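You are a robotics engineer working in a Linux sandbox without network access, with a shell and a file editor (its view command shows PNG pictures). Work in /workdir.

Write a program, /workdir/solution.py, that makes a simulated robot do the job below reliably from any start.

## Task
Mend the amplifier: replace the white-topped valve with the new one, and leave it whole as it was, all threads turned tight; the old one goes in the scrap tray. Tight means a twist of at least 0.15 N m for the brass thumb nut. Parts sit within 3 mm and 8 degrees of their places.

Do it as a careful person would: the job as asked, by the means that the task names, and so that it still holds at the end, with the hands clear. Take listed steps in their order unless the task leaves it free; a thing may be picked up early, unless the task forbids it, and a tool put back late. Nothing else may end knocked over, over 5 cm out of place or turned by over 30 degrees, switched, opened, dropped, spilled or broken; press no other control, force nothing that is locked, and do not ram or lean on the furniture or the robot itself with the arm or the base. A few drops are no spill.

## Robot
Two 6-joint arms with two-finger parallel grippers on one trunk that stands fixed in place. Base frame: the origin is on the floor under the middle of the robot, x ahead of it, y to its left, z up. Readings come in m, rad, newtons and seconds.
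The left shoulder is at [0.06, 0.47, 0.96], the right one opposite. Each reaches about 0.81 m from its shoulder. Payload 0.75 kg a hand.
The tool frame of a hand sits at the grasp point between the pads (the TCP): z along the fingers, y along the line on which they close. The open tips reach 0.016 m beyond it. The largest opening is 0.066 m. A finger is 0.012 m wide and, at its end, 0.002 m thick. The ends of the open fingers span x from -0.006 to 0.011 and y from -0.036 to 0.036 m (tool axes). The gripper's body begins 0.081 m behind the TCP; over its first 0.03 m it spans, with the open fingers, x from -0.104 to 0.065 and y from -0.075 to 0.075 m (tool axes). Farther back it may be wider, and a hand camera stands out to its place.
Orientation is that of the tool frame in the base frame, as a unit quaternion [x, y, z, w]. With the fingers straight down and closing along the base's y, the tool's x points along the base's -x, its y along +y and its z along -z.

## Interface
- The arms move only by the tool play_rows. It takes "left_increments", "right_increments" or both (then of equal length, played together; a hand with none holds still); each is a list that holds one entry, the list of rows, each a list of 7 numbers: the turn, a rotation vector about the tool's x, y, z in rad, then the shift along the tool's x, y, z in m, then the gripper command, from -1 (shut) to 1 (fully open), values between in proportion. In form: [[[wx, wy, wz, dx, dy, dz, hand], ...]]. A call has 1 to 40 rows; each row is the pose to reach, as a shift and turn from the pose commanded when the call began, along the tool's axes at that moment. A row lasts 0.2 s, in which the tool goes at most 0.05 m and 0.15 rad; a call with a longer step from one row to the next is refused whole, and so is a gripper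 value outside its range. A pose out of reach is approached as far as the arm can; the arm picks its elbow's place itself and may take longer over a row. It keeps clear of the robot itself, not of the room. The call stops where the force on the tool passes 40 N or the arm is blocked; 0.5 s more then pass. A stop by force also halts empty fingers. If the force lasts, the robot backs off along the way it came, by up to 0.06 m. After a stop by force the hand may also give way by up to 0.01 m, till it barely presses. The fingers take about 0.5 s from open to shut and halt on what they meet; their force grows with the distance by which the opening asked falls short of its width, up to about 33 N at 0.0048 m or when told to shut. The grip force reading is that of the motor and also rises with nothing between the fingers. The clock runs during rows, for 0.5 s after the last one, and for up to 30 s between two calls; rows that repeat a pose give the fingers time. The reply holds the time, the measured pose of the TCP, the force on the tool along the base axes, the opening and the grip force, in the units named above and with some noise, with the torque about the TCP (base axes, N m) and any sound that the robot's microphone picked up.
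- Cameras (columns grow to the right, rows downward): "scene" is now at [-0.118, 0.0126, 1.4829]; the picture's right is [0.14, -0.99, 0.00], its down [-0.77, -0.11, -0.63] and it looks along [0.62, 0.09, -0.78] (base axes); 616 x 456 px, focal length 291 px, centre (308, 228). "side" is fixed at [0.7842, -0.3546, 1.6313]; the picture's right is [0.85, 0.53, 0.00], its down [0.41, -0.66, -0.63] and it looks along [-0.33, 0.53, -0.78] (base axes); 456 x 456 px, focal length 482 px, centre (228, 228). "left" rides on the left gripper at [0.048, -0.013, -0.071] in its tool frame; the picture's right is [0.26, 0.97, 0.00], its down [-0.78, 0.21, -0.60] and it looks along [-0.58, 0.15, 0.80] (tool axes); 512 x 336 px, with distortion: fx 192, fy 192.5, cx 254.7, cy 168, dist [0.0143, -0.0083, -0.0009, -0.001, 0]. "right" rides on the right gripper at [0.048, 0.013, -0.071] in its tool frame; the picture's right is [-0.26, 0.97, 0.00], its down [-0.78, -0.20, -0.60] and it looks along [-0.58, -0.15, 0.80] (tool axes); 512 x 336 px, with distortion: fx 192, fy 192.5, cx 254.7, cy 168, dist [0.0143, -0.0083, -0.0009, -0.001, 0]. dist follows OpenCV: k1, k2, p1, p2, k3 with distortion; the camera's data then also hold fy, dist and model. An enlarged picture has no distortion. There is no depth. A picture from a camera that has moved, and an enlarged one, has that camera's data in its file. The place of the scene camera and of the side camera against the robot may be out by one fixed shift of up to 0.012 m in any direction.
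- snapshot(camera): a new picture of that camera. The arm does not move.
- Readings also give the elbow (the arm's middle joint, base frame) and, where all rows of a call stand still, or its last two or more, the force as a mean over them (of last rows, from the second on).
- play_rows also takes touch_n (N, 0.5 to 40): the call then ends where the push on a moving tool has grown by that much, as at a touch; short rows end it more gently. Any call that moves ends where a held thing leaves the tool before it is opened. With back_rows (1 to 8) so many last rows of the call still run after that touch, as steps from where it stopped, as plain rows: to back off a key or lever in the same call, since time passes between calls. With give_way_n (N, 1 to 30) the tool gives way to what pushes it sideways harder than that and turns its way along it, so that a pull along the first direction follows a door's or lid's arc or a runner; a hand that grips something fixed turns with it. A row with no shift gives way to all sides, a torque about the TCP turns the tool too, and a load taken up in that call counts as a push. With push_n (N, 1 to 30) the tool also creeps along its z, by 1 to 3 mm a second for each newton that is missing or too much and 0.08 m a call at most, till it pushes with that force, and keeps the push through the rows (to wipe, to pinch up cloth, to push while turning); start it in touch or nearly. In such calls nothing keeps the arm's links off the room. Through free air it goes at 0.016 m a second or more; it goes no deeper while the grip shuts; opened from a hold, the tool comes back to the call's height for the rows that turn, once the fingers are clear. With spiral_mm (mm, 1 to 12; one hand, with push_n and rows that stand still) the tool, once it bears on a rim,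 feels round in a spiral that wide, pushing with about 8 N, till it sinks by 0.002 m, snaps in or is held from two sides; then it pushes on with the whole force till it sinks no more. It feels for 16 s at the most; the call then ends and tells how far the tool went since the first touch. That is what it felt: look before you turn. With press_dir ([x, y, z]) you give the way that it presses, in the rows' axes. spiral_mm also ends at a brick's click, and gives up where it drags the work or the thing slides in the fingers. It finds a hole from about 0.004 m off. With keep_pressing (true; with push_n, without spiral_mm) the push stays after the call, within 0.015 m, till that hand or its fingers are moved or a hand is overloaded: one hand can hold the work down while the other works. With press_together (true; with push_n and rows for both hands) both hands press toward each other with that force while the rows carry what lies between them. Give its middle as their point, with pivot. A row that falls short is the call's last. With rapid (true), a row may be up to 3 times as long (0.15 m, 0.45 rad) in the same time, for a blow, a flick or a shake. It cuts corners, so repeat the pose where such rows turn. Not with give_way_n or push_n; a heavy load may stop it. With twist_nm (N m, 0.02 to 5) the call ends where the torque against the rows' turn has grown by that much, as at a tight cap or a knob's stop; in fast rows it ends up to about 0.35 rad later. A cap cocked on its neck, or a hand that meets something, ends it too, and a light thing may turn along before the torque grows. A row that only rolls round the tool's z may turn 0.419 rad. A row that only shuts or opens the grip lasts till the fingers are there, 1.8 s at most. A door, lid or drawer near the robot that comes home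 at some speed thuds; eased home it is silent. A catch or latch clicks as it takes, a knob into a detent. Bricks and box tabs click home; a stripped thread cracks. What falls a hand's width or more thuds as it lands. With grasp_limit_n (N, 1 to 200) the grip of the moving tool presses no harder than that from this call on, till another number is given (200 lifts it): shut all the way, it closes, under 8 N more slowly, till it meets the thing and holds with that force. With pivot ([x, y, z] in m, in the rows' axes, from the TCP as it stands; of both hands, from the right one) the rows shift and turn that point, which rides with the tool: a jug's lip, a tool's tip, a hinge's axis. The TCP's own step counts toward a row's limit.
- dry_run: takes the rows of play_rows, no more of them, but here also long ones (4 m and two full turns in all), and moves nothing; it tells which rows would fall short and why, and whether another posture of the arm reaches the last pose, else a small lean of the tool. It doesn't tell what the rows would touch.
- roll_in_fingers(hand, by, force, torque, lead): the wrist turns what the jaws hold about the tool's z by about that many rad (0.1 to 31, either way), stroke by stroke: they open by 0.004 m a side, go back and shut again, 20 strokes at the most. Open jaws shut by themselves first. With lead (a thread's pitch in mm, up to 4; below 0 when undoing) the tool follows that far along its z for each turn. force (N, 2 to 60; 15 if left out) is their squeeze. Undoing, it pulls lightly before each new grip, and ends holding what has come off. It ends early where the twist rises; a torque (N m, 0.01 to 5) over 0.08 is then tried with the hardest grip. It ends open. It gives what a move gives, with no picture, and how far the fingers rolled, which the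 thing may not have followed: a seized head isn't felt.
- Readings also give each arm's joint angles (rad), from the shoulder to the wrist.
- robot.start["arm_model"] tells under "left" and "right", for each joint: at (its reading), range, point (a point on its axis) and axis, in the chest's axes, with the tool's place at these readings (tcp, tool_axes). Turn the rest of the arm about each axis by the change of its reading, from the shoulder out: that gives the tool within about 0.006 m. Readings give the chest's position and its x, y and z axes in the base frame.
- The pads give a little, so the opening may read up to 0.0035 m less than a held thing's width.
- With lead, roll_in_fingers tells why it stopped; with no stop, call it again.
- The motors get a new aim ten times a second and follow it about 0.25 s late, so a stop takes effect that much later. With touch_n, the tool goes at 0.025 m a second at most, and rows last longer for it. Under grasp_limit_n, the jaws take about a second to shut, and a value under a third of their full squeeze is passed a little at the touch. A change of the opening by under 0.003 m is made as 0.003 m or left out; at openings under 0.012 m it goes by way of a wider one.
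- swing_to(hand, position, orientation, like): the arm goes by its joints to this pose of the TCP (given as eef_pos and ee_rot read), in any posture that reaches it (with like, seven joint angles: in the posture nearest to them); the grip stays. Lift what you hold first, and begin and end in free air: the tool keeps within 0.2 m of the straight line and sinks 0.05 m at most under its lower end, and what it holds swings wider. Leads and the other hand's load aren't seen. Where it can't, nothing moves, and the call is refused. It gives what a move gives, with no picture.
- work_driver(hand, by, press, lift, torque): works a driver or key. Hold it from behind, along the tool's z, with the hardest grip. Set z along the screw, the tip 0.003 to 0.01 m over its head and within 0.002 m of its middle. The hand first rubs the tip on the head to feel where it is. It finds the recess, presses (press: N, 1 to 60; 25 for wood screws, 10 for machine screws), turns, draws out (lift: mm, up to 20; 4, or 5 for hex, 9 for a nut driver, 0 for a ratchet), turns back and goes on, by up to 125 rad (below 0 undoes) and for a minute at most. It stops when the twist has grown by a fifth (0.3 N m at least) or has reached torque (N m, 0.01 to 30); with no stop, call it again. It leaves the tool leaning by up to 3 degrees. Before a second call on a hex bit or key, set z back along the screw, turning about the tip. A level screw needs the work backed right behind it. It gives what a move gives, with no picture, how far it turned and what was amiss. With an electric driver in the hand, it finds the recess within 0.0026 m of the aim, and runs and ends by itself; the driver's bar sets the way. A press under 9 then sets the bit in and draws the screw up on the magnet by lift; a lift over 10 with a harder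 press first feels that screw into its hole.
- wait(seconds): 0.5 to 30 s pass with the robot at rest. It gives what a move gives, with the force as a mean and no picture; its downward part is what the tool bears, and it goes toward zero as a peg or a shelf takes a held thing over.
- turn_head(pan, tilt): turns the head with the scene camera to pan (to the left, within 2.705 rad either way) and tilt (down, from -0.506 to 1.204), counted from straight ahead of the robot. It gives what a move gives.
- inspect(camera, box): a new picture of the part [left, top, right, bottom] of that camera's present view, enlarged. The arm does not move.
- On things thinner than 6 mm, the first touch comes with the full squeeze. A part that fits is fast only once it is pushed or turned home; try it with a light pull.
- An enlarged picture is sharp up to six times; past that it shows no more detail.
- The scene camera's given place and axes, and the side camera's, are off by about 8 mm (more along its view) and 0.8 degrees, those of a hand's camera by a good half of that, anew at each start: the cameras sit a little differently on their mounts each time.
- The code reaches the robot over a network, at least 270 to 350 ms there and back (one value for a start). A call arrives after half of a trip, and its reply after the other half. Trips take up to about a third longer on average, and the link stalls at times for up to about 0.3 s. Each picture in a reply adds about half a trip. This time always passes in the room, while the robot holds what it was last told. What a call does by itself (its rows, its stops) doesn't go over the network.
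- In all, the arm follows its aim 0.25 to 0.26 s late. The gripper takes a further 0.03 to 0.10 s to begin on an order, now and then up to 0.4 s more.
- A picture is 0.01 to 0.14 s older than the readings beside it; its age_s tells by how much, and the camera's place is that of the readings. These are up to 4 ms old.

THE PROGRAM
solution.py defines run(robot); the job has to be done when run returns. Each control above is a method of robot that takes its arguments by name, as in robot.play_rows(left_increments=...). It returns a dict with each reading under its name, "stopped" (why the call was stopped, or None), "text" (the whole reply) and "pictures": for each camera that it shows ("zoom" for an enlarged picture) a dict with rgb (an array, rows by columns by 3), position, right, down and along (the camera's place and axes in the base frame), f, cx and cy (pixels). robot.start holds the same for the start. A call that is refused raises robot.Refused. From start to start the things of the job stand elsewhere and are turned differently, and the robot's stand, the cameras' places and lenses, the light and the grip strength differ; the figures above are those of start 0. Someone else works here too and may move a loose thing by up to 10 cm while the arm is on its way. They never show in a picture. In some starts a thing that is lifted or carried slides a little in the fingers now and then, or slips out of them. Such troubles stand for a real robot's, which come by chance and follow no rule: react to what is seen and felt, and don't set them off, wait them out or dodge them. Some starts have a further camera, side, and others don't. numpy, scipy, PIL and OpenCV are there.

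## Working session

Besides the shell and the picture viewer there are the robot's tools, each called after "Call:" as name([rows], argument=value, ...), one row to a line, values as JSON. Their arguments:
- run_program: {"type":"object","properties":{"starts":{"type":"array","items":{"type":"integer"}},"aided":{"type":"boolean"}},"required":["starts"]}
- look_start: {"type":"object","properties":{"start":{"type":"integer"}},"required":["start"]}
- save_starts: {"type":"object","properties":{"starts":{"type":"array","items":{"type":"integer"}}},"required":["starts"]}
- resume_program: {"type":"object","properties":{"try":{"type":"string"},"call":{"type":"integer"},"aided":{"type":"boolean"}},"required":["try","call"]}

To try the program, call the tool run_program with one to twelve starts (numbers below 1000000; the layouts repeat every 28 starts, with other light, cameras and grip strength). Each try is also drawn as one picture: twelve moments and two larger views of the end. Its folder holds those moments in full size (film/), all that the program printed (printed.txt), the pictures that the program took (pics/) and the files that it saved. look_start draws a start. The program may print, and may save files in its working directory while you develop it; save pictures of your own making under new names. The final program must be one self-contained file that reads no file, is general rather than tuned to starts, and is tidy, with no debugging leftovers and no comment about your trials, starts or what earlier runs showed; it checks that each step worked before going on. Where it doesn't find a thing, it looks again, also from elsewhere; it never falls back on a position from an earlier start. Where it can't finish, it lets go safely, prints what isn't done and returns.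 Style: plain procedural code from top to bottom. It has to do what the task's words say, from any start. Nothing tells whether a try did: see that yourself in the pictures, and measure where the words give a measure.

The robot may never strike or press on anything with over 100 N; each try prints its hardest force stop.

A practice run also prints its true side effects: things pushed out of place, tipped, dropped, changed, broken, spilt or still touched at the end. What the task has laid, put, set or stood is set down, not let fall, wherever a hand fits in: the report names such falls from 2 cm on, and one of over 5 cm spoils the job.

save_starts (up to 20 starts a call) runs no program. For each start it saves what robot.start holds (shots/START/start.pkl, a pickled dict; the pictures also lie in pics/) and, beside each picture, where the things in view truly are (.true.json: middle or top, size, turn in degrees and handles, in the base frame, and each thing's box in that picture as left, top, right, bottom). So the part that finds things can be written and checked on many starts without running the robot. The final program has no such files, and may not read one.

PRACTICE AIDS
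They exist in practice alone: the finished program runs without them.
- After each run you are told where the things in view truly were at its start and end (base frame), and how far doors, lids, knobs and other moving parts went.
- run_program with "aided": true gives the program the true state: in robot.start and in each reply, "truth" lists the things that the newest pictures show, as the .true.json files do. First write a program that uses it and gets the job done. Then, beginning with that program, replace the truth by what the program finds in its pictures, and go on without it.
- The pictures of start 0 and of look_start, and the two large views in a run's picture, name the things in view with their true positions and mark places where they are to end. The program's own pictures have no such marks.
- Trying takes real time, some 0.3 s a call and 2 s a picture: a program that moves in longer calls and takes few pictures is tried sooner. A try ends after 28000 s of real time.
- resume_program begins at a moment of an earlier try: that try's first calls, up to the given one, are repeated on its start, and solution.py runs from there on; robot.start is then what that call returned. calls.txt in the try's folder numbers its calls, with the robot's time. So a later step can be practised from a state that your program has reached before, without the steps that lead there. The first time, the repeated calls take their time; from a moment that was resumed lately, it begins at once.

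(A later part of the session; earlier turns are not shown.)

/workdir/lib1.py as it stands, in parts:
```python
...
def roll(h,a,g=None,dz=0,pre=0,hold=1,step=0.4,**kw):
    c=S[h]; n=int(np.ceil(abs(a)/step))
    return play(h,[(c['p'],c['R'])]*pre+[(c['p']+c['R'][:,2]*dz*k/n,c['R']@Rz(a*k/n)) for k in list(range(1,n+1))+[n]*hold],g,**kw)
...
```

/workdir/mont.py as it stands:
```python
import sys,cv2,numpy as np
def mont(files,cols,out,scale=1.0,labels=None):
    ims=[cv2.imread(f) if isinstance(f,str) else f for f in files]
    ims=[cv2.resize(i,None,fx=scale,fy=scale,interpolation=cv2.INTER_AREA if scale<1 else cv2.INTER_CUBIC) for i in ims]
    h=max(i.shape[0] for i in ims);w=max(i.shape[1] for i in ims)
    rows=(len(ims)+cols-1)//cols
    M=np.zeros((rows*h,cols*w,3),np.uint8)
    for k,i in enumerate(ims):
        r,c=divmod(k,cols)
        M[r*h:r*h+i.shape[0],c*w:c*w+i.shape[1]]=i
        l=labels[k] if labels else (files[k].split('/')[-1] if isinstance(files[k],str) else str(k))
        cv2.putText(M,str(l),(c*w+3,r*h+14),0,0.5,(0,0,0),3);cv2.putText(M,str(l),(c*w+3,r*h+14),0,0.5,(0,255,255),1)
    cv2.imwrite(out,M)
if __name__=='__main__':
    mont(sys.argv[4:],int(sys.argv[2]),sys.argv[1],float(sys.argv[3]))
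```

View /workdir/v/a.png

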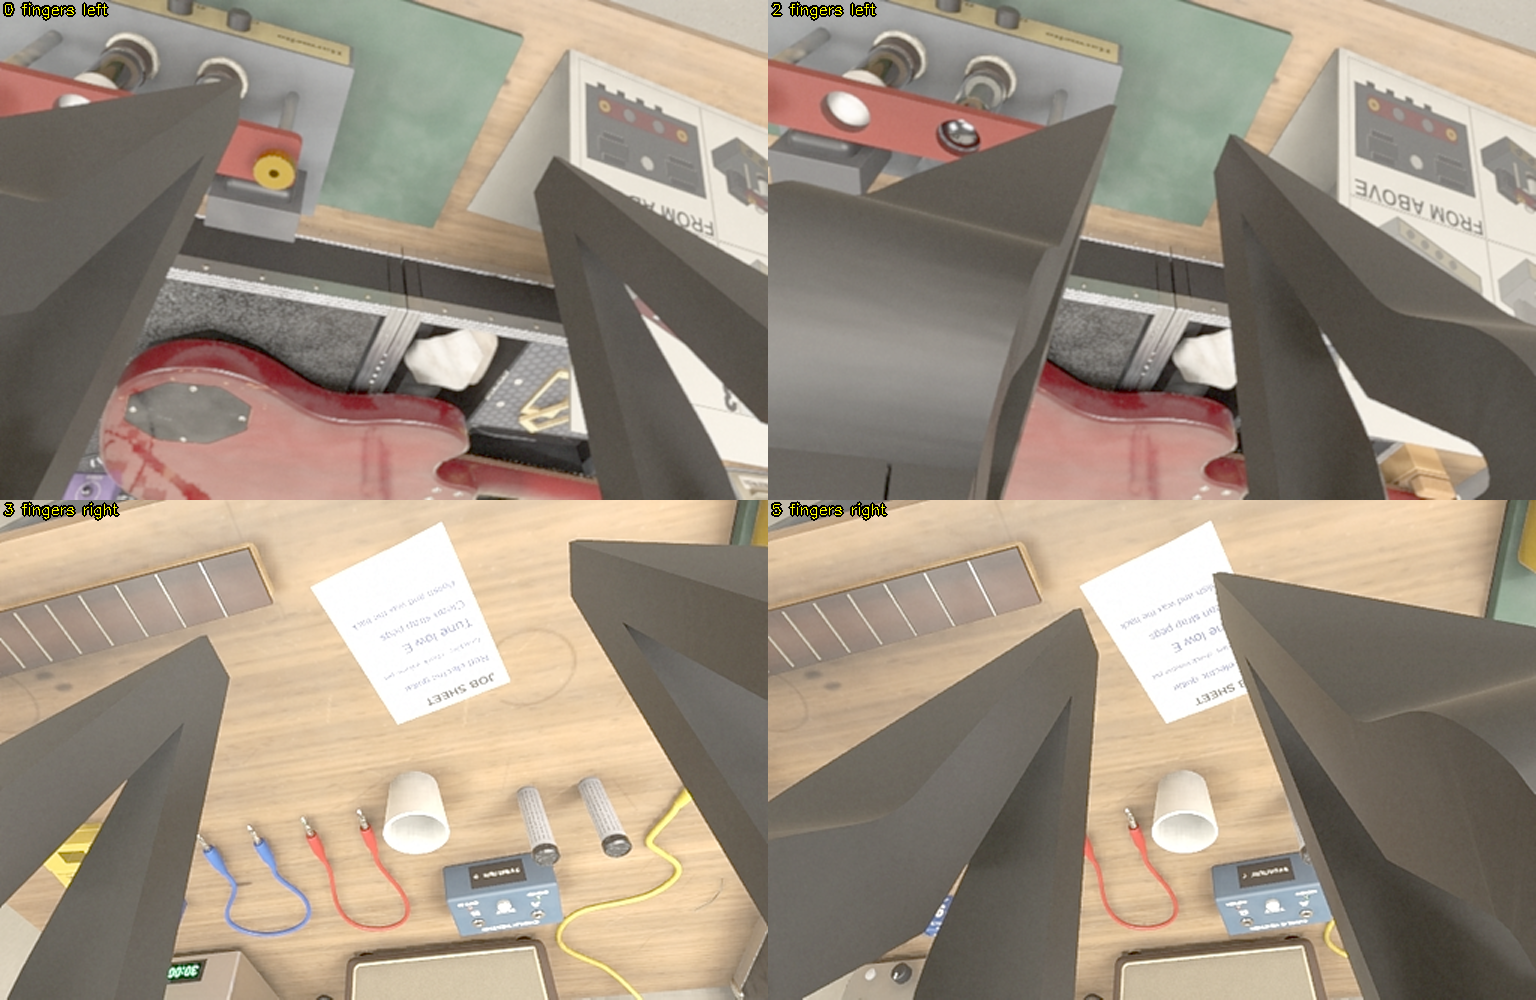

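```bash
cd /workdir && cat > eng.py <<'E'
import numpy as np, cv2
from scipy.spatial import ConvexHull
from scipy.spatial.transform import Rotation as Rot
np.set_printoptions(precision=4,suppress=True,linewidth=200)
def RV(v): return Rot.from_rotvec(v).as_matrix()
def rvec(R): return Rot.from_matrix(R).as_rotvec()
def frame(p=(0,0,0),R=np.eye(3)):
    T=np.eye(4); T[:3,:3]=R; T[:3,3]=p; return T
inv=np.linalg.inv
def apply(T,P): return np.asarray(P,float)@T[:3,:3].T+T[:3,3]
def camera(pic):
    R=Rot.from_matrix(np.array([pic['right'],pic['down'],pic['along']]).T).as_matrix()
    return dict(img=pic['rgb'].astype(np.float32),T=frame(pic['position'],R),f=pic['f'],c=np.array([pic['cx'],pic['cy']]))
def project(cam,P):
    d=(P-cam['T'][:3,3])@cam['T'][:3,:3]
    return d[...,:2]/np.maximum(d[...,2:],1e-3)*cam['f']+cam['c']
def part(P,cue=None,solid=True,edge=1.0):
    P=np.array(P,float)
    return dict(P=P,cue=None if cue is None else np.array(cue,float)/np.linalg.norm(cue),edge=edge,
                faces=np.unique(ConvexHull(P).equations.round(6),axis=0) if solid else None)
def lathe(profile,x=0,y=0,n=40):
    a=np.arange(n)*2*np.pi/n
    return np.vstack([np.c_[x+r*np.cos(a),y+r*np.sin(a),np.full(n,z)] for r,z in profile])
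def slab(x0,x1,y0,y1,zs,r=0.0):
    a=np.linspace(0,np.pi/2,6 if r else 1)
    xy=np.vstack([np.c_[x+r*np.cos(a+k*np.pi/2),y+r*np.sin(a+k*np.pi/2)] for k,(x,y) in enumerate([(x1-r,y1-r),(x0+r,y1-r),(x0+r,y0+r),(x1-r,y0+r)])])
    return np.vstack([np.c_[xy,np.full(len(xy),z)] for z in zs])
def hidden(cam,P,scene,skip=None,margin=0.0007):
    out=np.zeros(len(P),bool)
    for T,model in scene:
        Ti=inv(T); o=apply(Ti,cam['T'][:3,3]); d=apply(Ti,P)-o
        short=1-0.002/np.linalg.norm(d,axis=1)
        for p in model:
            if p['faces'] is None or p is skip: continue
            a=p['faces'][:,:3]@o+p['faces'][:,3]-margin; b=d@p['faces'][:,:3].T
            t=-a/np.where(np.abs(b)<1e-12,1e-12,b)
            enter=np.where(b<0,t,0).max(1).clip(0); leave=np.where(b>=0,t,1).min(1)
            out|=(enter<leave)&(enter<short)
    return out
def outline(cam,T,model,others=(),step=4.0):
    h,w=cam['img'].shape[:2]; rows=[]
    for k,p in enumerate(model):
        if not p['edge']: continue
        W=apply(T,p['P']); z=(W-cam['T'][:3,3])@cam['T'][:3,2]
        if z.min()<0.004: continue
        uv=project(cam,W); i=cv2.convexHull(uv.astype(np.float32),returnPoints=False)[:,0]; j=np.roll(i,-1)
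        t=uv[j]-uv[i]; L=np.linalg.norm(t,axis=1)+1e-9; cum=np.r_[0,np.cumsum(L)]
        s=np.arange(step/2,cum[-1],step); e=np.searchsorted(cum,s)-1; u=(s-cum[e])/L[e]
        q=uv[i[e]]+t[e]*u[:,None]; ok=(q>3).all(1)&(q<[w-4,h-4]).all(1); e,u=e[ok],u[ok]
        u=u*z[i[e]]/(u*z[i[e]]+(1-u)*z[j[e]])
        P=p['P'][i[e]]*(1-u[:,None])+p['P'][j[e]]*u[:,None]
        n=np.c_[t[e,1],-t[e,0]]/L[e,None]
        ok=~hidden(cam,apply(T,P),[(T,model),*others],p)
        cue=np.zeros(3) if p['cue'] is None else p['cue']
        rows.append(np.c_[P,n,np.tile(np.r_[cue,p['edge'],k],(len(P),1)),i[e],j[e],u][ok])
    return np.vstack(rows) if rows else np.zeros((0,13))
def sample(img,uv):
    uv=uv.astype(np.float32)
    return cv2.remap(img,uv[...,0],uv[...,1],cv2.INTER_LINEAR,borderMode=cv2.BORDER_REPLICATE)
def find_edges(cam,uv,n,cue,reach):
    s=np.arange(-reach-1.5,reach+1.6,0.5); t=np.c_[-n[:,1],n[:,0]]
    prof=sum(sample(cam['img'],uv[:,None]+k*t[:,None]+s[:,None]*n[:,None]) for k in(-1.2,0,1.2))/3
    d=prof[:,:-4]-prof[:,4:]; s=s[2:-2]
    g=np.where(cue.any(1)[:,None],np.einsum('nsc,nc->ns',d,cue),np.linalg.norm(d,axis=2))
    peak=(g[:,1:-1]>=g[:,:-2])&(g[:,1:-1]>g[:,2:])
    k=(peak*np.sqrt(g[:,1:-1].clip(0))*np.exp(-0.5*(s[1:-1]/reach)**2)).argmax(1); r=np.arange(len(k))
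    a,b,c=g[r,k],g[r,k+1],g[r,k+2]
    off=s[k+1]+0.25*np.clip((a-c)/np.minimum(a-2*b+c,-1e-6),-1,1)
    return off,np.clip((b-3)/15,0,1)*peak[r,k]
def jac(cam,W,n,c):
    R=cam['T'][:3,:3]; d=(W-cam['T'][:3,3])@R
    g=np.c_[n,-(n*d[:,:2]).sum(1)/d[:,2]]*cam['f']/d[:,2:]@R.T
    return np.c_[g,np.cross(W-c,g)]
def nudge(T,x,c):
    R=RV(x[3:]); return frame(c+x[:3]-R@c,R)@T
def fit(cam,T,model,others=(),sigma=(.02,.02,.02,.1,.1,.1),reaches=(12,8,5,3,2,2),about=(0,0,0)):
    T0=T; prior=np.diag(1/np.array(sigma)**2)
    for reach in reaches:
        E=outline(cam,T,model,others)
        if len(E)<10: return T,0.0,0
        uv=project(cam,apply(T,E[:,:3])); n=E[:,3:5]
        off,w0=find_edges(cam,uv,n,E[:,5:8],reach); aim=uv+off[:,None]*n
        for it in range(5):
            W=apply(T,E[:,:3]); c=apply(T,about); r=((aim-project(cam,W))*n).sum(1); J=jac(cam,W,n,c)
            w=w0*E[:,8]/(1+(r/max(0.5,reach*0.5*0.7**it))**2)**2
            x0=np.r_[apply(T0,about)-c,rvec(T0[:3,:3]@T[:3,:3].T)]
            T=nudge(T,np.linalg.solve(J.T@(J*w[:,None])+prior,J.T@(w*r)+prior@x0),c)
    return T,float(np.mean(w0*(np.abs(r)<1))),len(E)
def slide(cam,T,model,others=(),reach=40):
    E=outline(cam,T,model,others,6.0)
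    if len(E)<10: return T,0
    W=apply(T,E[:,:3]); uv=project(cam,W); n=E[:,3:5]
    img=cv2.GaussianBlur(cam['img'],(0,0),1.5)
    sh=np.stack(np.meshgrid(*[np.arange(-reach,reach+1,2.)]*2),-1).reshape(-1,2)
    d=sample(img,(uv-2*n)[:,None]+sh)-sample(img,(uv+2*n)[:,None]+sh)
    g=np.where(E[:,5:8].any(1)[:,None],np.einsum('nsc,nc->ns',d,E[:,5:8]),0.5*np.linalg.norm(d,axis=2))
    sc=E[:,8]@np.tanh(g/30)/E[:,8].sum(); k=sc.argmax()
    z=np.median((W-cam['T'][:3,3])@cam['T'][:3,2])
    return frame(cam['T'][:3,:2]@sh[k]*z/cam['f'])@T,float(sc[k])
def draw(cam,scene,others=(),s=2,gamma=0.8):
    im=cv2.resize((255*(cam['img'][...,::-1]/255)**gamma).astype(np.uint8),None,fx=s,fy=s,interpolation=cv2.INTER_CUBIC)
    for T,model in scene:
        E=outline(cam,T,model,[x for x in [*scene,*others] if x[1] is not model])
        if not len(E): continue
        uv=project(cam,apply(T,E[:,:3])); off,w=find_edges(cam,uv,E[:,3:5],E[:,5:8],2)
        for q,o,a in zip(uv,off,w):
            cv2.circle(im,tuple(np.round(((q+.5)*s-.5)*16).astype(int).tolist()),14,(0,255,0) if abs(o)<1 and a>.3 else (255,0,255),-1,cv2.LINE_AA,4)
    return im
E
cat > t1.py <<'E'
from eng import *
import pickle
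from mont import mont
def finger(w,s):
    y=w/2
    return part([(x,s*(y+t),z) for x,t,z in[(.007,0,.016),(.007,.003,.016),(-.007,0,.016),(-.007,.003,.016),(.036,0,-.05),(.036,.03,-.05),(-.034,0,-.05),(-.034,.03,-.05)]],(-1,-1,-1))
D=dict(bx=.019,by=.098,br=.006,hole=.014,nut=.0125,nz=.946,nh=.003,cx0=-.047,cx1=.115,cy=.125,cz=.842,sr=.0185,sz=.847,capx=.085,capy=0,capr=.012,capz=.905)
def amp(D):
    m=[part(slab(-D['bx'],D['bx'],-D['by'],D['by'],[.924,.932],D['br']),(1,-1,0))]
    for s in(-1,1):
        m.append(part(lathe([(D['hole'],.932)],0,s*.032),(-1,1,0),False))
        m.append(part(lathe([(D['nut'],D['nz'])],0,s*.085),(0,1,0),False))
        m.append(part(lathe([(D['nh'],D['nz'])],0,s*.085),(-1,-1,0),False))
        m.append(part(lathe([(.0125,.9455),(.0125,.934)],0,s*.085),edge=0))
        m.append(part(lathe([(D['sr'],D['sz']),(D['sr'],D['cz'])],0,s*.032),(1,1,1)))
        m.append(part(lathe([(.016,.847),(.015,.915)],0,s*.032),edge=0))
    m.append(part(slab(D['cx0'],D['cx1'],-D['cy'],D['cy'],[D['cz']]),None,False))
    m.append(part(lathe([(D['capr'],D['capz'])],D['capx'],D['capy']),(1,1,1),False))
    return m
if __name__=='__main__':
  ims=[]
  for s in(1,):
    T,L=pickle.load(open(f'runs/017_start{s}/log.pkl','rb'))
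    B=[t for t in T if t['name']=='retainer bar'][0]['centre']
    for i in(7,9,13,15,17,19):
        cam=camera(L[i]['pic']); r=L[i]['r']; H=frame(r['left_eef_pos'],Rot.from_quat(r['left_ee_rot']).as_matrix())
        F=[(H,[finger(.066,-1),finger(.066,1)])]
        A=frame([B[0],B[1],0]); M=amp(D)
        A1,sc=slide(cam,A,M,F); A2,q,n=fit(cam,A1,M,F,about=(0,0,.93))
        print(s,i,sc,q,n,(apply(A2,[0,0,.93])-apply(A,[0,0,.93]))*1e3,np.degrees(rvec(A2[:3,:3])))
        ims.append(draw(cam,[(A2,M)]+F,s=1.5))
  mont(ims,2,'v/a.png')
E
python3 t1.py
```

```text
1 7 0.5633132628289548 0.6235239968298426 478 [-0.3387 -5.791  -1.1782] [-1.7322 -0.1759  0.767 ]
1 9 0.4959461812919445 0.545283047262294 502 [-0.1426 -2.7609 -1.2058] [-2.0076  0.0559  0.8826]
1 13 0.3721616155028728 0.6181256918943261 499 [ 3.015  -8.5566 -1.837 ] [-1.846  -0.8206  0.8748]
1 15 0.46823226100005627 0.75156673150581 440 [ -3.2283 -11.2194  -2.0892] [-2.6908 -0.8508  1.0746]
1 17 0.4420170743107651 0.5521029084265333 394 [ 2.0245 -2.0605  0.1592] [-1.7089 -0.5075  1.0009]
1 19 0.40917391960535804 0.5676995789263982 384 [ 4.3224 -7.8572  0.0971] [-1.1227 -0.9041  1.0586]
```

View /workdir/v/a.png

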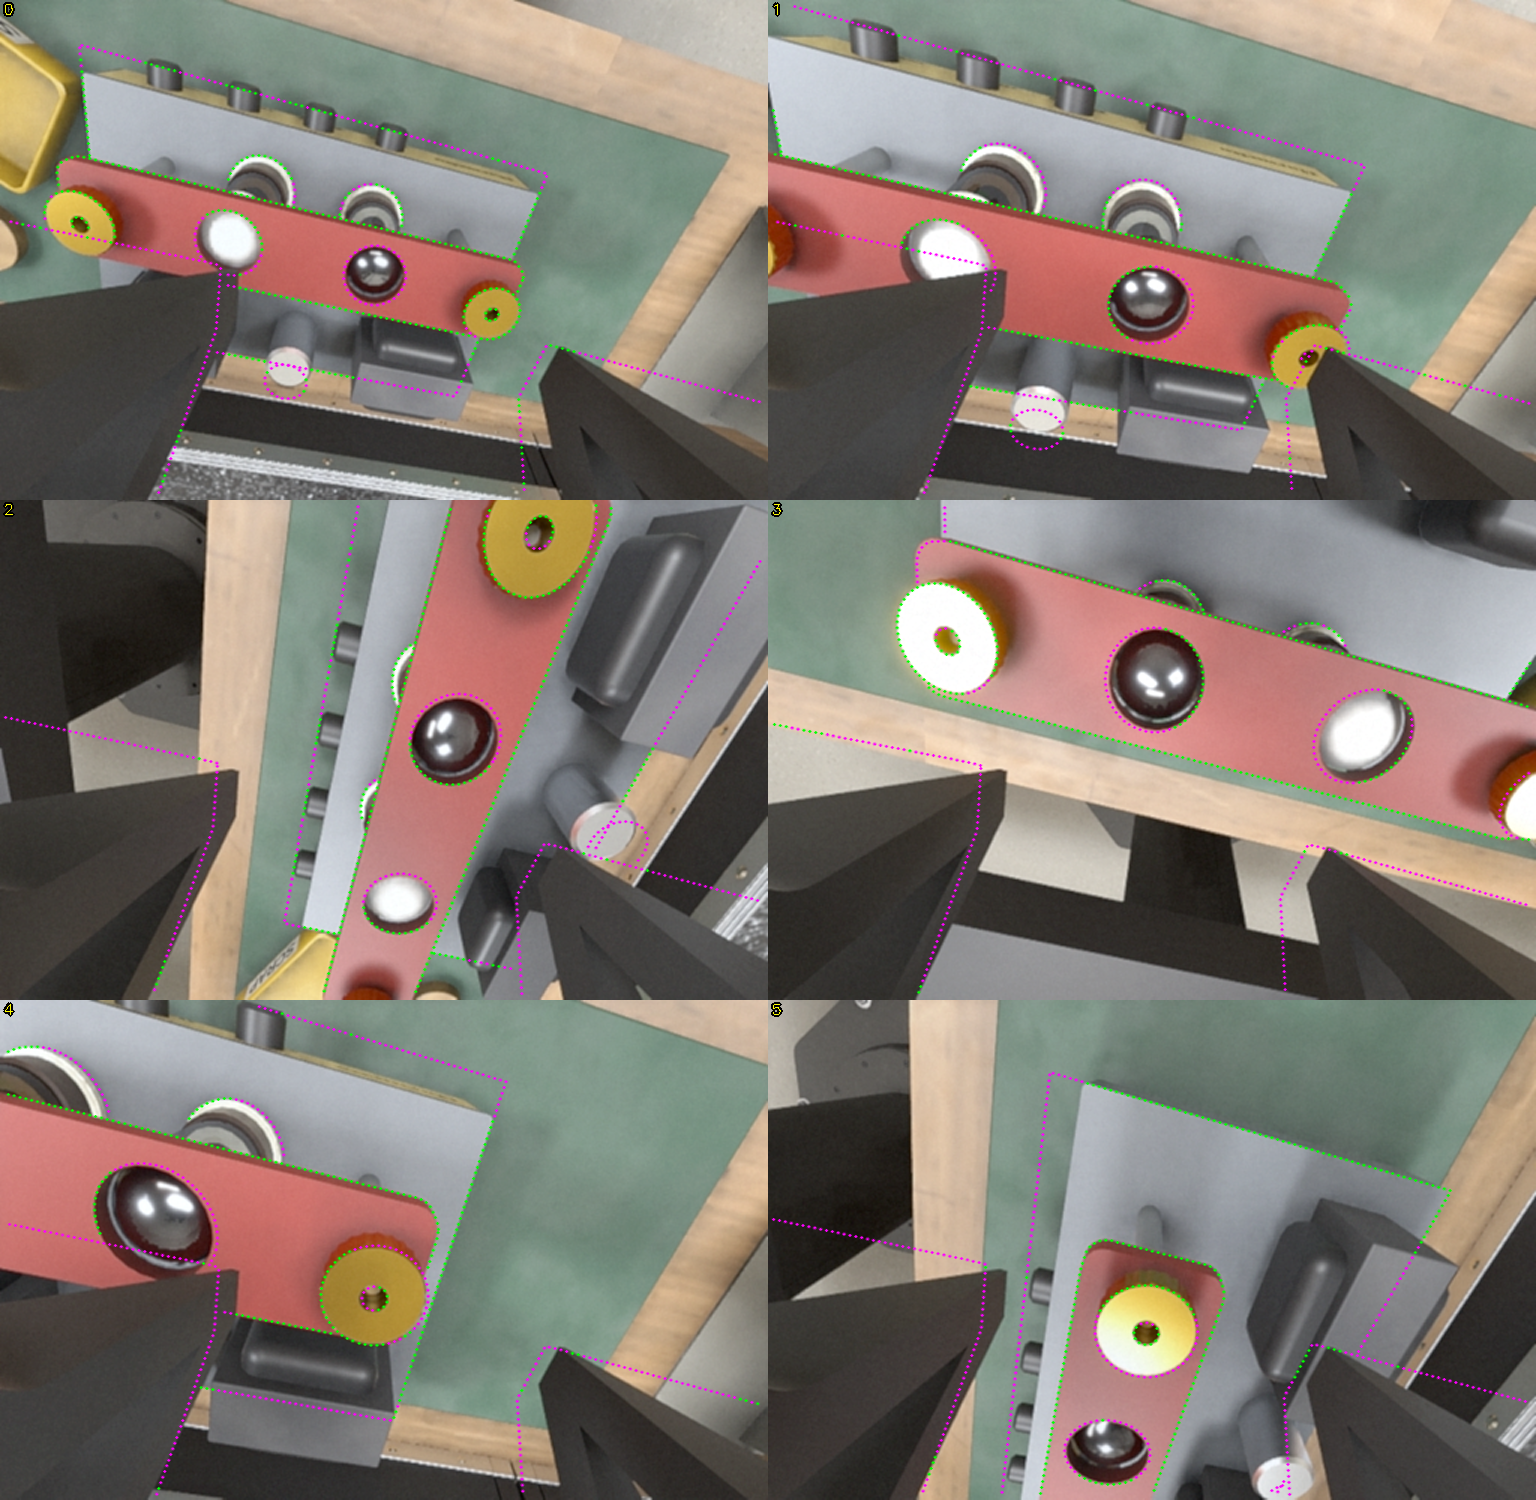

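```bash
cd /workdir && cat > ba.py <<'E'
from eng import *
def bundle(views,build,D,free,reaches=(10,6,4,3,2,2),sig=None,prior=None,verbose=True):
    """views: list of dict(cam,T,others,[arg],[group]); build(D,arg)->model. views with the same group share a pose increment (in world coordinates)"""
    D=dict(D); D0=dict(D)
    for reach in reaches:
        obs=[]
        for v in views:
            M=build(D,v.get('arg')); E=outline(v['cam'],v['T'],M,v.get('others',()))
            uv=project(v['cam'],apply(v['T'],E[:,:3])); off,w=find_edges(v['cam'],uv,E[:,3:5],E[:,5:8],reach)
            obs.append((E,uv+off[:,None]*E[:,3:5],w))
        args=list({v.get('arg') for v in views})
        def pts(M,E):
            k=E[:,9].astype(int);i=E[:,10].astype(int);j=E[:,11].astype(int);u=E[:,12:13]
            st=np.r_[0,np.cumsum([len(p['P']) for p in M])];A=np.vstack([p['P'] for p in M])
            return A[st[k]+i]*(1-u)+A[st[k]+j]*u
        groups=sorted({v.get('group',i) for i,v in enumerate(views)},key=str); nf=len(free)
        for it in range(3):
            M0={a:build(D,a) for a in args}; Md={a:[build({**D,k:D[k]+1e-5},a) for k in free] for a in args}
            N=nf+6*len(groups); H=np.zeros((N,N)); b=np.zeros(N); allr=[]
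            for vi,(v,(E,aim,w0)) in enumerate(zip(views,obs)):
                a=v.get('arg'); P=pts(M0[a],E); W=apply(v['T'],P); n=E[:,3:5]
                r=((aim-project(v['cam'],W))*n).sum(1); J6=jac(v['cam'],W,n,apply(v['T'],v.get('about',(0,0,0))))
                Jd=np.array([(J6[:,:3]*((pts(m,E)-P)@v['T'][:3,:3].T)).sum(1)/1e-5 for m in Md[a]]).T.reshape(len(P),nf)
                w=w0*E[:,8]/(1+(r/max(.5,reach*.5*.6**it))**2)**2
                g=groups.index(v.get('group',vi)); ix=np.r_[np.arange(nf),nf+6*g+np.arange(6)]; J=np.c_[Jd,J6]
                H[np.ix_(ix,ix)]+=J.T@(J*w[:,None]); b[ix]+=J.T@(w*r); v['q']=np.mean(w0*(abs(r)<1)); v['rms']=np.sqrt((w*r*r).sum()/w.sum())
            H[np.arange(nf),np.arange(nf)]+=1/.003**2
            for g,name in enumerate(groups):
                v=[v for i,v in enumerate(views) if v.get('group',i)==name][0]; ix=nf+6*g+np.arange(6)
                s=np.array(v.get('sig',(.02,.02,.02,.1,.1,.1))); H[ix,ix]+=1/s**2
                if 'T0' in v:
                    ab=v.get('about',(0,0,0)); b[ix]+=np.r_[apply(v['T0'],ab)-apply(v['T'],ab),rvec(v['T0'][:3,:3]@v['T'][:3,:3].T)]/s**2
            x=np.linalg.solve(H,b)
            for k,d in zip(free,x): D[k]+=d
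            for vi,v in enumerate(views):
                g=groups.index(v.get('group',vi)); v['T']=nudge(v['T'],x[nf+6*g:nf+6*g+6],apply(v['T'],v.get('about',(0,0,0))))
        if verbose: print(reach,'q %.3f rms %.3f'%(np.mean([v['q'] for v in views]),np.mean([v['rms'] for v in views])))
    print({k:round(float(v),5) for k,v in D.items()})
    return D
E
cat > t2.py <<'E'
from ba import *
import pickle
from mont import mont
FD=dict(x0=-.0055,x1=.0065,t=.002,yi=0.0,z=.016,X0=-.022,X1=.018,Tt=.02,Yi=0.0)
def fingers(D,w):
    return [part([(x,s*(w/2+t),z) for xs,ts,z in[((D['x0'],D['x1']),(D['yi'],D['t']),D['z']),((D['X0'],D['X1']),(D['Yi'],D['Tt']),-.024)] for x in xs for t in ts],(-1,-1,-1)) for s in(-1,1)]
def hand(r,h): return frame(r[h+'_eef_pos'],Rot.from_quat(r[h+'_ee_rot']).as_matrix())
if __name__=='__main__':
  views=[]
  for s in(0,1,3,5,7,9,12,14):
    T,L=pickle.load(open(f'runs/017_start{s}/log.pkl','rb'))
    for i in range(6):
        h=L[i]['tag'].split()[1]; cam=camera(L[i]['pic']); r=L[i]['r']
        if i%3==0: X=inv(hand(r,h))@cam['T']
        cam['T']=X
        views.append(dict(cam=cam,T=frame(),T0=frame(),arg=round(r[h+'_width'],3),group=(s,h),sig=(.003,.003,.003,.005,.005,.005)))
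  FD.update(X1=.013,Tt=.016,X0=-.014)
  for v in views:
      v['T'],sc=slide(v['cam'],v['T'],fingers(FD,v['arg']),reach=24)
  for g in {v['group'] for v in views}:
      vs=[v for v in views if v['group']==g]; p=np.median([v['T'][:3,3] for v in vs],axis=0)
      for v in vs: v['T']=frame(p)
  mont([draw(v['cam'],[(v['T'],fingers(FD,v['arg']))],s=1,gamma=.55) for v in views[:6]+views[18:24]],3,'v/a.png')
E
python3 t2.py
```

```text
(no output)
```

View /workdir/v/a.png

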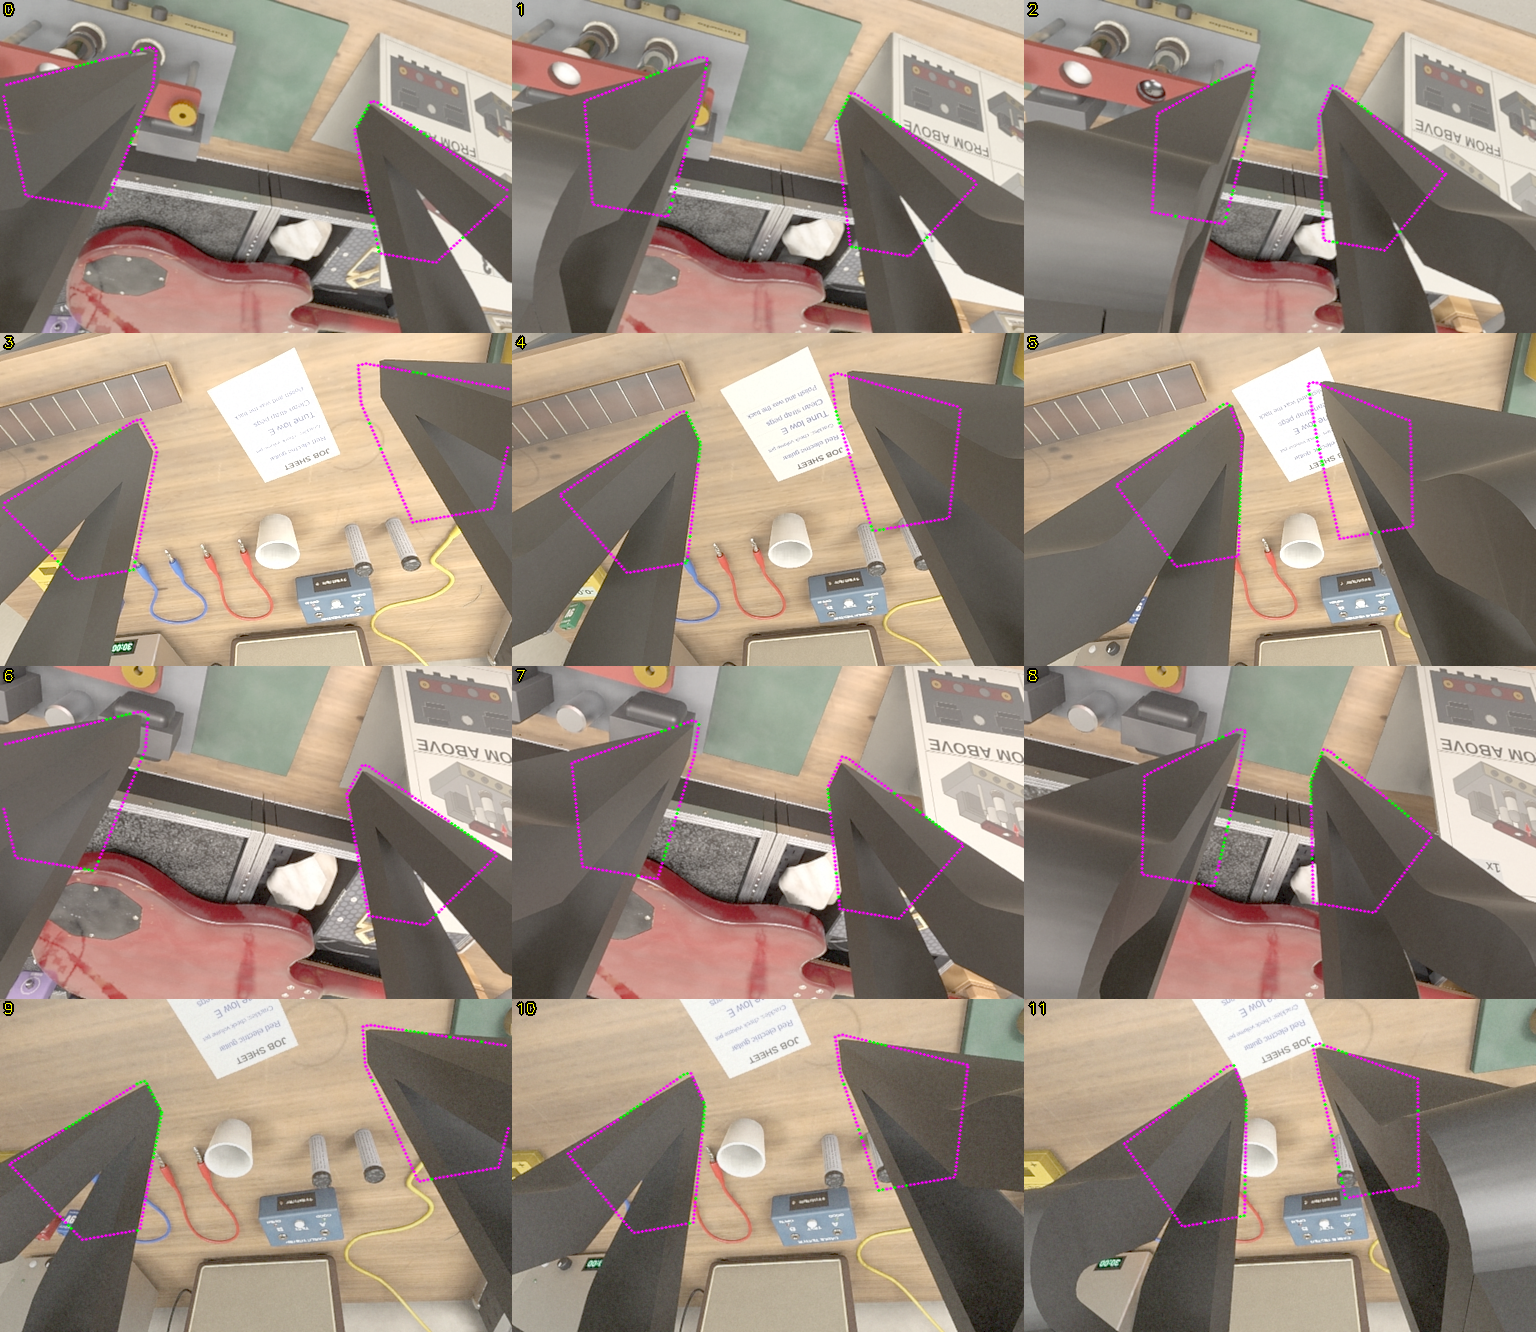

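```bash
cd /workdir && cat > t3.py <<'E'
from ba import *
import pickle
from mont import mont
FD=dict(x0=-.0055,x1=.0055,t=.002,yi=0.0,z=.016,X0=-.014,X1=.014,Tt=.018,Yi=0.001)
def fingers(D,w):
    m=[part([(x,s*(w/2+t),z) for xs,ts,z in[((D['x0'],D['x1']),(D['yi'],D['t']),D['z']),((D['X0'],D['X1']),(D['Yi'],D['Tt']),-.024)] for x in xs for t in ts],(-1,-1,-1)) for s in(-1,1)]
    return m+[part(slab(-.05,.02,s*(w/2+.02)-.022,s*(w/2+.02)+.022,[-.03,-.021]),edge=0) for s in(-1,1)]
def hand(r,h): return frame(r[h+'_eef_pos'],Rot.from_quat(r[h+'_ee_rot']).as_matrix())
if __name__=='__main__':
  views=[]
  for s in(0,1,3,5,7,9,12,14):
    T,L=pickle.load(open(f'runs/017_start{s}/log.pkl','rb'))
    for i in range(6):
        h=L[i]['tag'].split()[1]; cam=camera(L[i]['pic']); r=L[i]['r']
        if i%3==0: X=inv(hand(r,h))@cam['T']
        cam['T']=X
        views.append(dict(cam=cam,T=frame(),T0=frame(),arg=round(r[h+'_width'],4),group=(s,h),sig=(.003,.003,.003,.005,.005,.005)))
  for g in {v['group'] for v in views}:
      vs=[v for v in views if v['group']==g]; v=vs[0]
      T,sc=max((slide(v['cam'],frame(v['cam']['T'][:3,2]*d),fingers(FD,v['arg']),reach=30) for d in np.arange(-.012,.0121,.003)),key=lambda x:x[1])
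      for v in vs: v['T']=T
  D=bundle(views,fingers,FD,['x0','t','X0','X1','Tt','Yi','yi'],reaches=(8,6,4,3,2,2,2))
  for v in views[::3]: print(v['group'],v['T'][:3,3]*1e3,np.degrees(rvec(v['T'][:3,:3])),'%.2f %.2f'%(v['q'],v['rms']))
  mont([draw(v['cam'],[(v['T'],fingers(D,v['arg']))],s=1,gamma=.55) for v in views[:6]+views[18:24]],3,'v/a.png')
E
python3 t3.py
```

```text
8 q 0.902 rms 0.253
6 q 0.918 rms 0.209
4 q 0.921 rms 0.187
3 q 0.919 rms 0.173
2 q 0.917 rms 0.172
2 q 0.917 rms 0.173
2 q 0.917 rms 0.174
{'x0': -0.00445, 'x1': 0.0055, 't': 0.00158, 'yi': -4e-05, 'z': 0.016, 'X0': -0.0183, 'X1': 0.01355, 'Tt': 0.01922, 'Yi': 0.00372}
(0, 'left') [-1.0634  4.3251  1.5498] [ 0.1125 -0.2031  0.1393] 0.83 0.16
(0, 'right') [ 7.5959  2.5376 -6.5751] [ 0.2291 -0.1847 -0.4084] 1.00 0.12
(1, 'left') [0.9778 3.1832 0.9643] [-0.0936  0.1554 -0.21  ] 0.87 0.17
(1, 'right') [ 8.5851  1.3547 -0.8952] [ 0.1128  0.0278 -0.1831] 1.00 0.11
(3, 'left') [ 8.8095  0.871  -9.2636] [0.1456 0.0889 0.1082] 0.78 0.17
(3, 'right') [ 8.1825 -3.5189 -2.3864] [ 0.1907  0.0874 -0.5981] 1.00 0.13
(5, 'left') [ 1.0324 -0.1027 -3.406 ] [-0.2357  0.0213  0.4384] 0.85 0.14
(5, 'right') [4.0624 1.6839 2.6183] [-0.1244 -0.0921 -0.0476] 1.00 0.09
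(7, 'left') [ 5.3292  4.6909 -0.2792] [ 0.0864 -0.0512 -0.3605] 0.55 0.30
(7, 'right') [ 2.2586 -3.6484  3.6692] [-0.0955 -0.0473  0.0531] 1.00 0.11
(9, 'left') [ 7.7871  0.5507 -7.4253] [ 0.1155  0.2058 -0.0951] 0.94 0.17
(9, 'right') [ 3.982  -3.033  -3.0739] [ 0.1572  0.1848 -0.2213] 1.00 0.11
(12, 'left') [ 8.6241 -2.4791 -5.8802] [-0.1218  0.0309  0.1634] 0.99 0.17
(12, 'right') [ 3.5276  0.3876 -5.6398] [ 0.2892 -0.144  -0.0931] 1.00 0.17
(14, 'left') [-4.9322  1.2005 13.598 ] [-0.02   -0.0092 -0.0552] 0.93 0.13
(14, 'right') [ 4.9307 -0.9758  3.4137] [-0.0999  0.0307  0.099 ] 1.00 0.12
```

View /workdir/v/a.png

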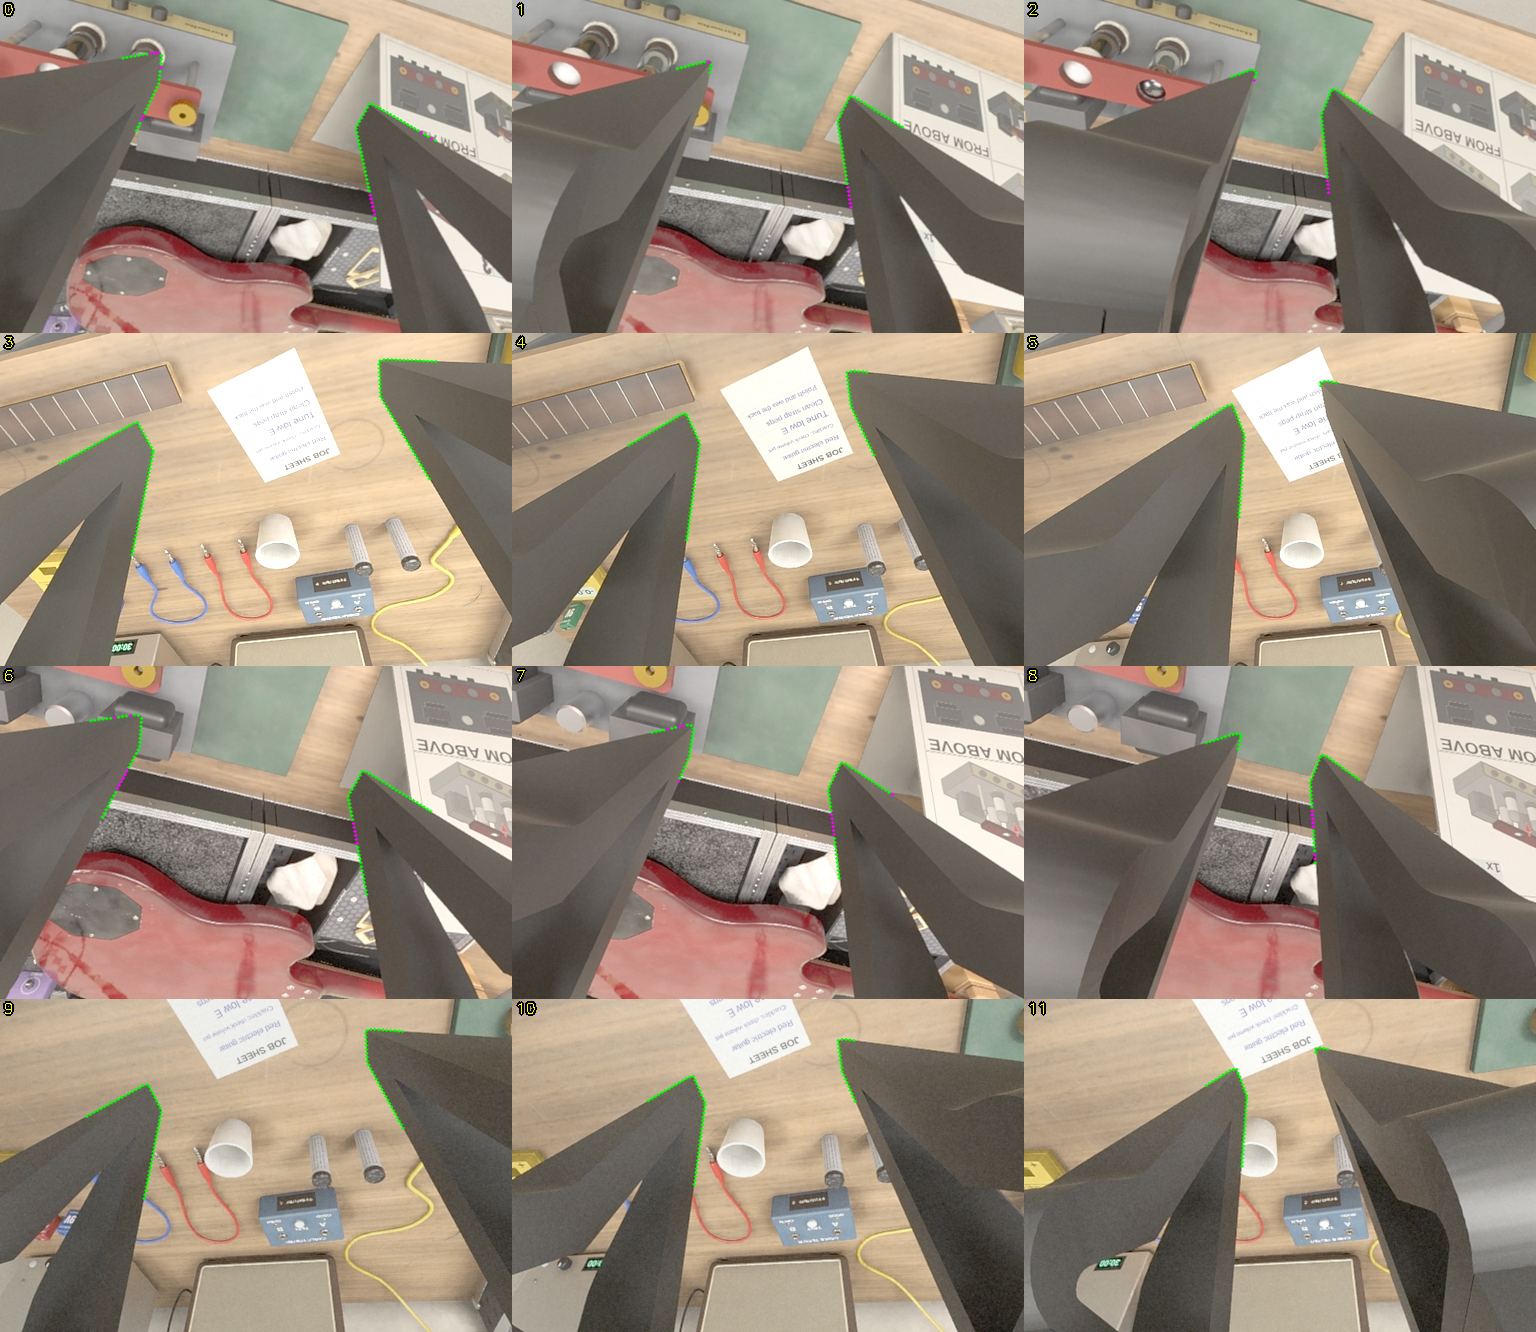

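```bash
cd /workdir && python3 - <<'E'
import re
s=open('eng.py').read()
s=s.replace("def part(P,cue=None,solid=True,edge=1.0):","def part(P,cue=None,solid=True,edge=1.0,low=-9):").replace("edge=edge,\n","edge=edge,low=low,\n")
s=s.replace("ok=~hidden(cam,apply(T,P),[(T,model),*others],p)","ok=(P[:,2]>p['low'])&~hidden(cam,apply(T,P),[(T,model),*others],p)")
open('eng.py','w').write(s)
s=open('t3.py').read()
s=s.replace("(-1,-1,-1)) for s in(-1,1)]","(-1,-1,-1),low=-.023) for s in(-1,1)]").replace("    return m+[part(slab(-.05,.02,s*(w/2+.02)-.022,s*(w/2+.02)+.022,[-.03,-.021]),edge=0) for s in(-1,1)]","    return m")
s=s.replace("FD=dict(x0=-.0055,x1=.0055,t=.002,yi=0.0,z=.016,X0=-.014,X1=.014,Tt=.018,Yi=0.001)","FD={'x0': -0.00445, 'x1': 0.0055, 't': 0.00158, 'yi': -4e-05, 'z': 0.016, 'X0': -0.0183, 'X1': 0.01355, 'Tt': 0.01922, 'Yi': 0.00372}")
s+="  pickle.dump({v['group']:inv(v['T'])@v['cam']['T'] for v in views},open('mounts.pkl','wb'))\n"
open('t3.py','w').write(s)
E
python3 t3.py
cat > t4.py <<'E'
from ba import *
import pickle
from mont import mont
from t3 import FD,fingers,hand
AD=dict(bx=.019,by=.098,br=.006,b0=.924,hole=.0135,nut=.0124,nz=.946,nh=.003,cx0=-.035,cx1=.115,cy=.125,cz=.842,sr=.019,sz=.847,capx=.078,capy=0,capr=.012,capz=.895,
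  tx0=.06,tx1=.10,ty0=.045,ty1=.108,tz=.895)
def amp(D,a=None):
    m=[part(slab(-D['bx'],D['bx'],-D['by'],D['by'],[D['b0'],.932],D['br']),(1,-1,0))]
    for s in(-1,1):
        m.append(part(lathe([(D['hole'],.932)],0,s*.032),(-1,1,0),False))
        m.append(part(lathe([(D['nut'],D['nz'])],0,s*.085),(0,1,0),False))
        m.append(part(lathe([(D['nh'],D['nz'])],0,s*.085),(-1,-1,0),False))
        m.append(part(lathe([(.0125,.9455),(.0125,.934)],0,s*.085),edge=0))
        m.append(part(lathe([(D['sr'],D['sz']),(D['sr'],D['cz'])],0,s*.032),(1,1,1)))
        m.append(part(lathe([(.016,.847),(.015,.915)],0,s*.032),edge=0))
        m.append(part(slab(D['tx0'],D['tx1'],*sorted([s*D['ty0'],s*D['ty1']]),[D['cz'],D['tz']]),edge=0))
        m.append(part(slab(D['tx0'],D['tx1'],*sorted([s*D['ty0'],s*D['ty1']]),[D['tz']]),None,False))
    m.append(part(slab(D['cx0'],D['cx1'],-D['cy'],D['cy'],[D['cz']]),None,False))
    m.append(part(lathe([(D['capr'],D['capz'])],D['capx'],D['capy']),(1,1,1),False))
    m.append(part(lathe([(D['capr'],D['capz']-.001),(D['capr'],D['cz'])],D['capx'],D['capy']),edge=0))
    return m
def load(starts,idx=(7,9,11,13,15,17,19)):
  X=pickle.load(open('mounts.pkl','rb')); views=[]
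  for s in starts:
    T,L=pickle.load(open(f'runs/017_start{s}/log.pkl','rb'))
    B=[t for t in T if t['name']=='retainer bar'][0]['centre']
    X0=inv(hand(L[0]['r'],'left'))@camera(L[0]['pic'])['T']
    for i in idx:
        cam=camera(L[i]['pic']); H=cam['T']@inv(X0); cam['T']=H@X[s,'left']
        F=[(H,fingers(FD,.066))]; A=frame([B[0],B[1],0]); M=amp(AD)
        A1,sc=slide(cam,A,M,F); A2,q,n=fit(cam,A1,M,F,about=(0,0,.93))
        views.append(dict(cam=cam,T=A2,A=A,H=H,others=F,about=(0,0,.93),s=s,i=i,r=L[i]['r']))
  return views
if __name__=='__main__':
  views=load((1,3,12))
  D=bundle(views,amp,AD,[k for k in AD if k not in('capy',)])
  mont([draw(v['cam'],[(v['T'],amp(D))],v['others'],s=1.5) for v in [views[i] for i in(0,2,3,5,6,7)]],2,'v/a.png')
E
time python3 t4.py
```

```text
8 q 0.868 rms 0.280
6 q 0.882 rms 0.226
4 q 0.891 rms 0.191
3 q 0.895 rms 0.169
2 q 0.896 rms 0.162
2 q 0.897 rms 0.162
2 q 0.899 rms 0.161
{'x0': -0.00441, 'x1': 0.0055, 't': 0.00181, 'yi': -5e-05, 'z': 0.016, 'X0': -0.01851, 'X1': 0.01353, 'Tt': 0.01936, 'Yi': 0.00384}
(0, 'left') [-1.0571  4.4171  1.4755] [ 0.3632 -0.5958  0.2166] 0.86 0.16
(0, 'right') [ 7.5694  2.5426 -6.5265] [ 0.2952 -0.4138 -0.3983] 0.98 0.11
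(1, 'left') [0.8724 3.1535 0.8926] [-0.151   0.3467 -0.3474] 0.84 0.15
(1, 'right') [ 8.558   1.3287 -0.8648] [ 0.0999 -0.0084 -0.2109] 0.94 0.11
(3, 'left') [ 8.7781  0.8829 -9.4673] [0.3657 0.3054 0.0874] 0.77 0.17
(3, 'right') [ 8.1663 -3.4632 -2.3971] [ 0.2893  0.0284 -0.5473] 0.98 0.14
(5, 'left') [ 0.9731 -0.0789 -3.4614] [-0.1916  0.0742  0.4529] 0.87 0.13
(5, 'right') [4.0339 1.6848 2.6119] [-0.11   -0.2615 -0.0304] 0.99 0.11
(7, 'left') [ 10.2683  -0.4648 -11.0662] [-0.2052 -0.0461  0.4987] 0.60 0.25
(7, 'right') [ 2.2033 -3.7173  3.6599] [-0.2398 -0.0685  0.0131] 0.99 0.11
(9, 'left') [ 7.717   0.6097 -7.546 ] [ 0.3429  0.5848 -0.0761] 0.90 0.15
(9, 'right') [ 3.9047 -3.06   -3.138 ] [ 0.0888  0.3629 -0.1966] 1.00 0.12
(12, 'left') [ 8.5729 -2.4765 -5.9344] [-0.1301  0.1251  0.1434] 0.93 0.18
(12, 'right') [ 3.4726  0.3874 -5.647 ] [ 0.3401 -0.2938 -0.0585] 1.00 0.18
(14, 'left') [-4.9795  1.1775 13.5623] [-0.0569 -0.0816 -0.1387] 0.83 0.16
(14, 'right') [ 4.87   -0.9613  3.4163] [-0.0989  0.023   0.1824] 1.00 0.12
10 q 0.883 rms 0.362
6 q 0.890 rms 0.268
4 q 0.894 rms 0.211
3 q 0.895 rms 0.180
2 q 0.897 rms 0.170
2 q 0.897 rms 0.169
{'bx': 0.01897, 'by': 0.09795, 'br': 0.00603, 'b0': 0.92411, 'hole': 0.01329, 'nut': 0.01205, 'nz': 0.9459, 'nh': 0.00323, 'cx0': -0.03527, 'cx1': 0.11413, 'cy': 0.12488, 'cz': 0.84248, 'sr': 0.0179, 'sz': 0.85121, 'capx': 0.08465, 'capy': 0.0, 'capr': 0.01391, 'capz': 0.88989, 'tx0': 0.05657, 'tx1': 0.09998, 'ty0': 0.04187, 'ty1': 0.10889, 'tz': 0.89602}
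real	0m8.181s
user	0m9.724s
sys	0m0.178s
```

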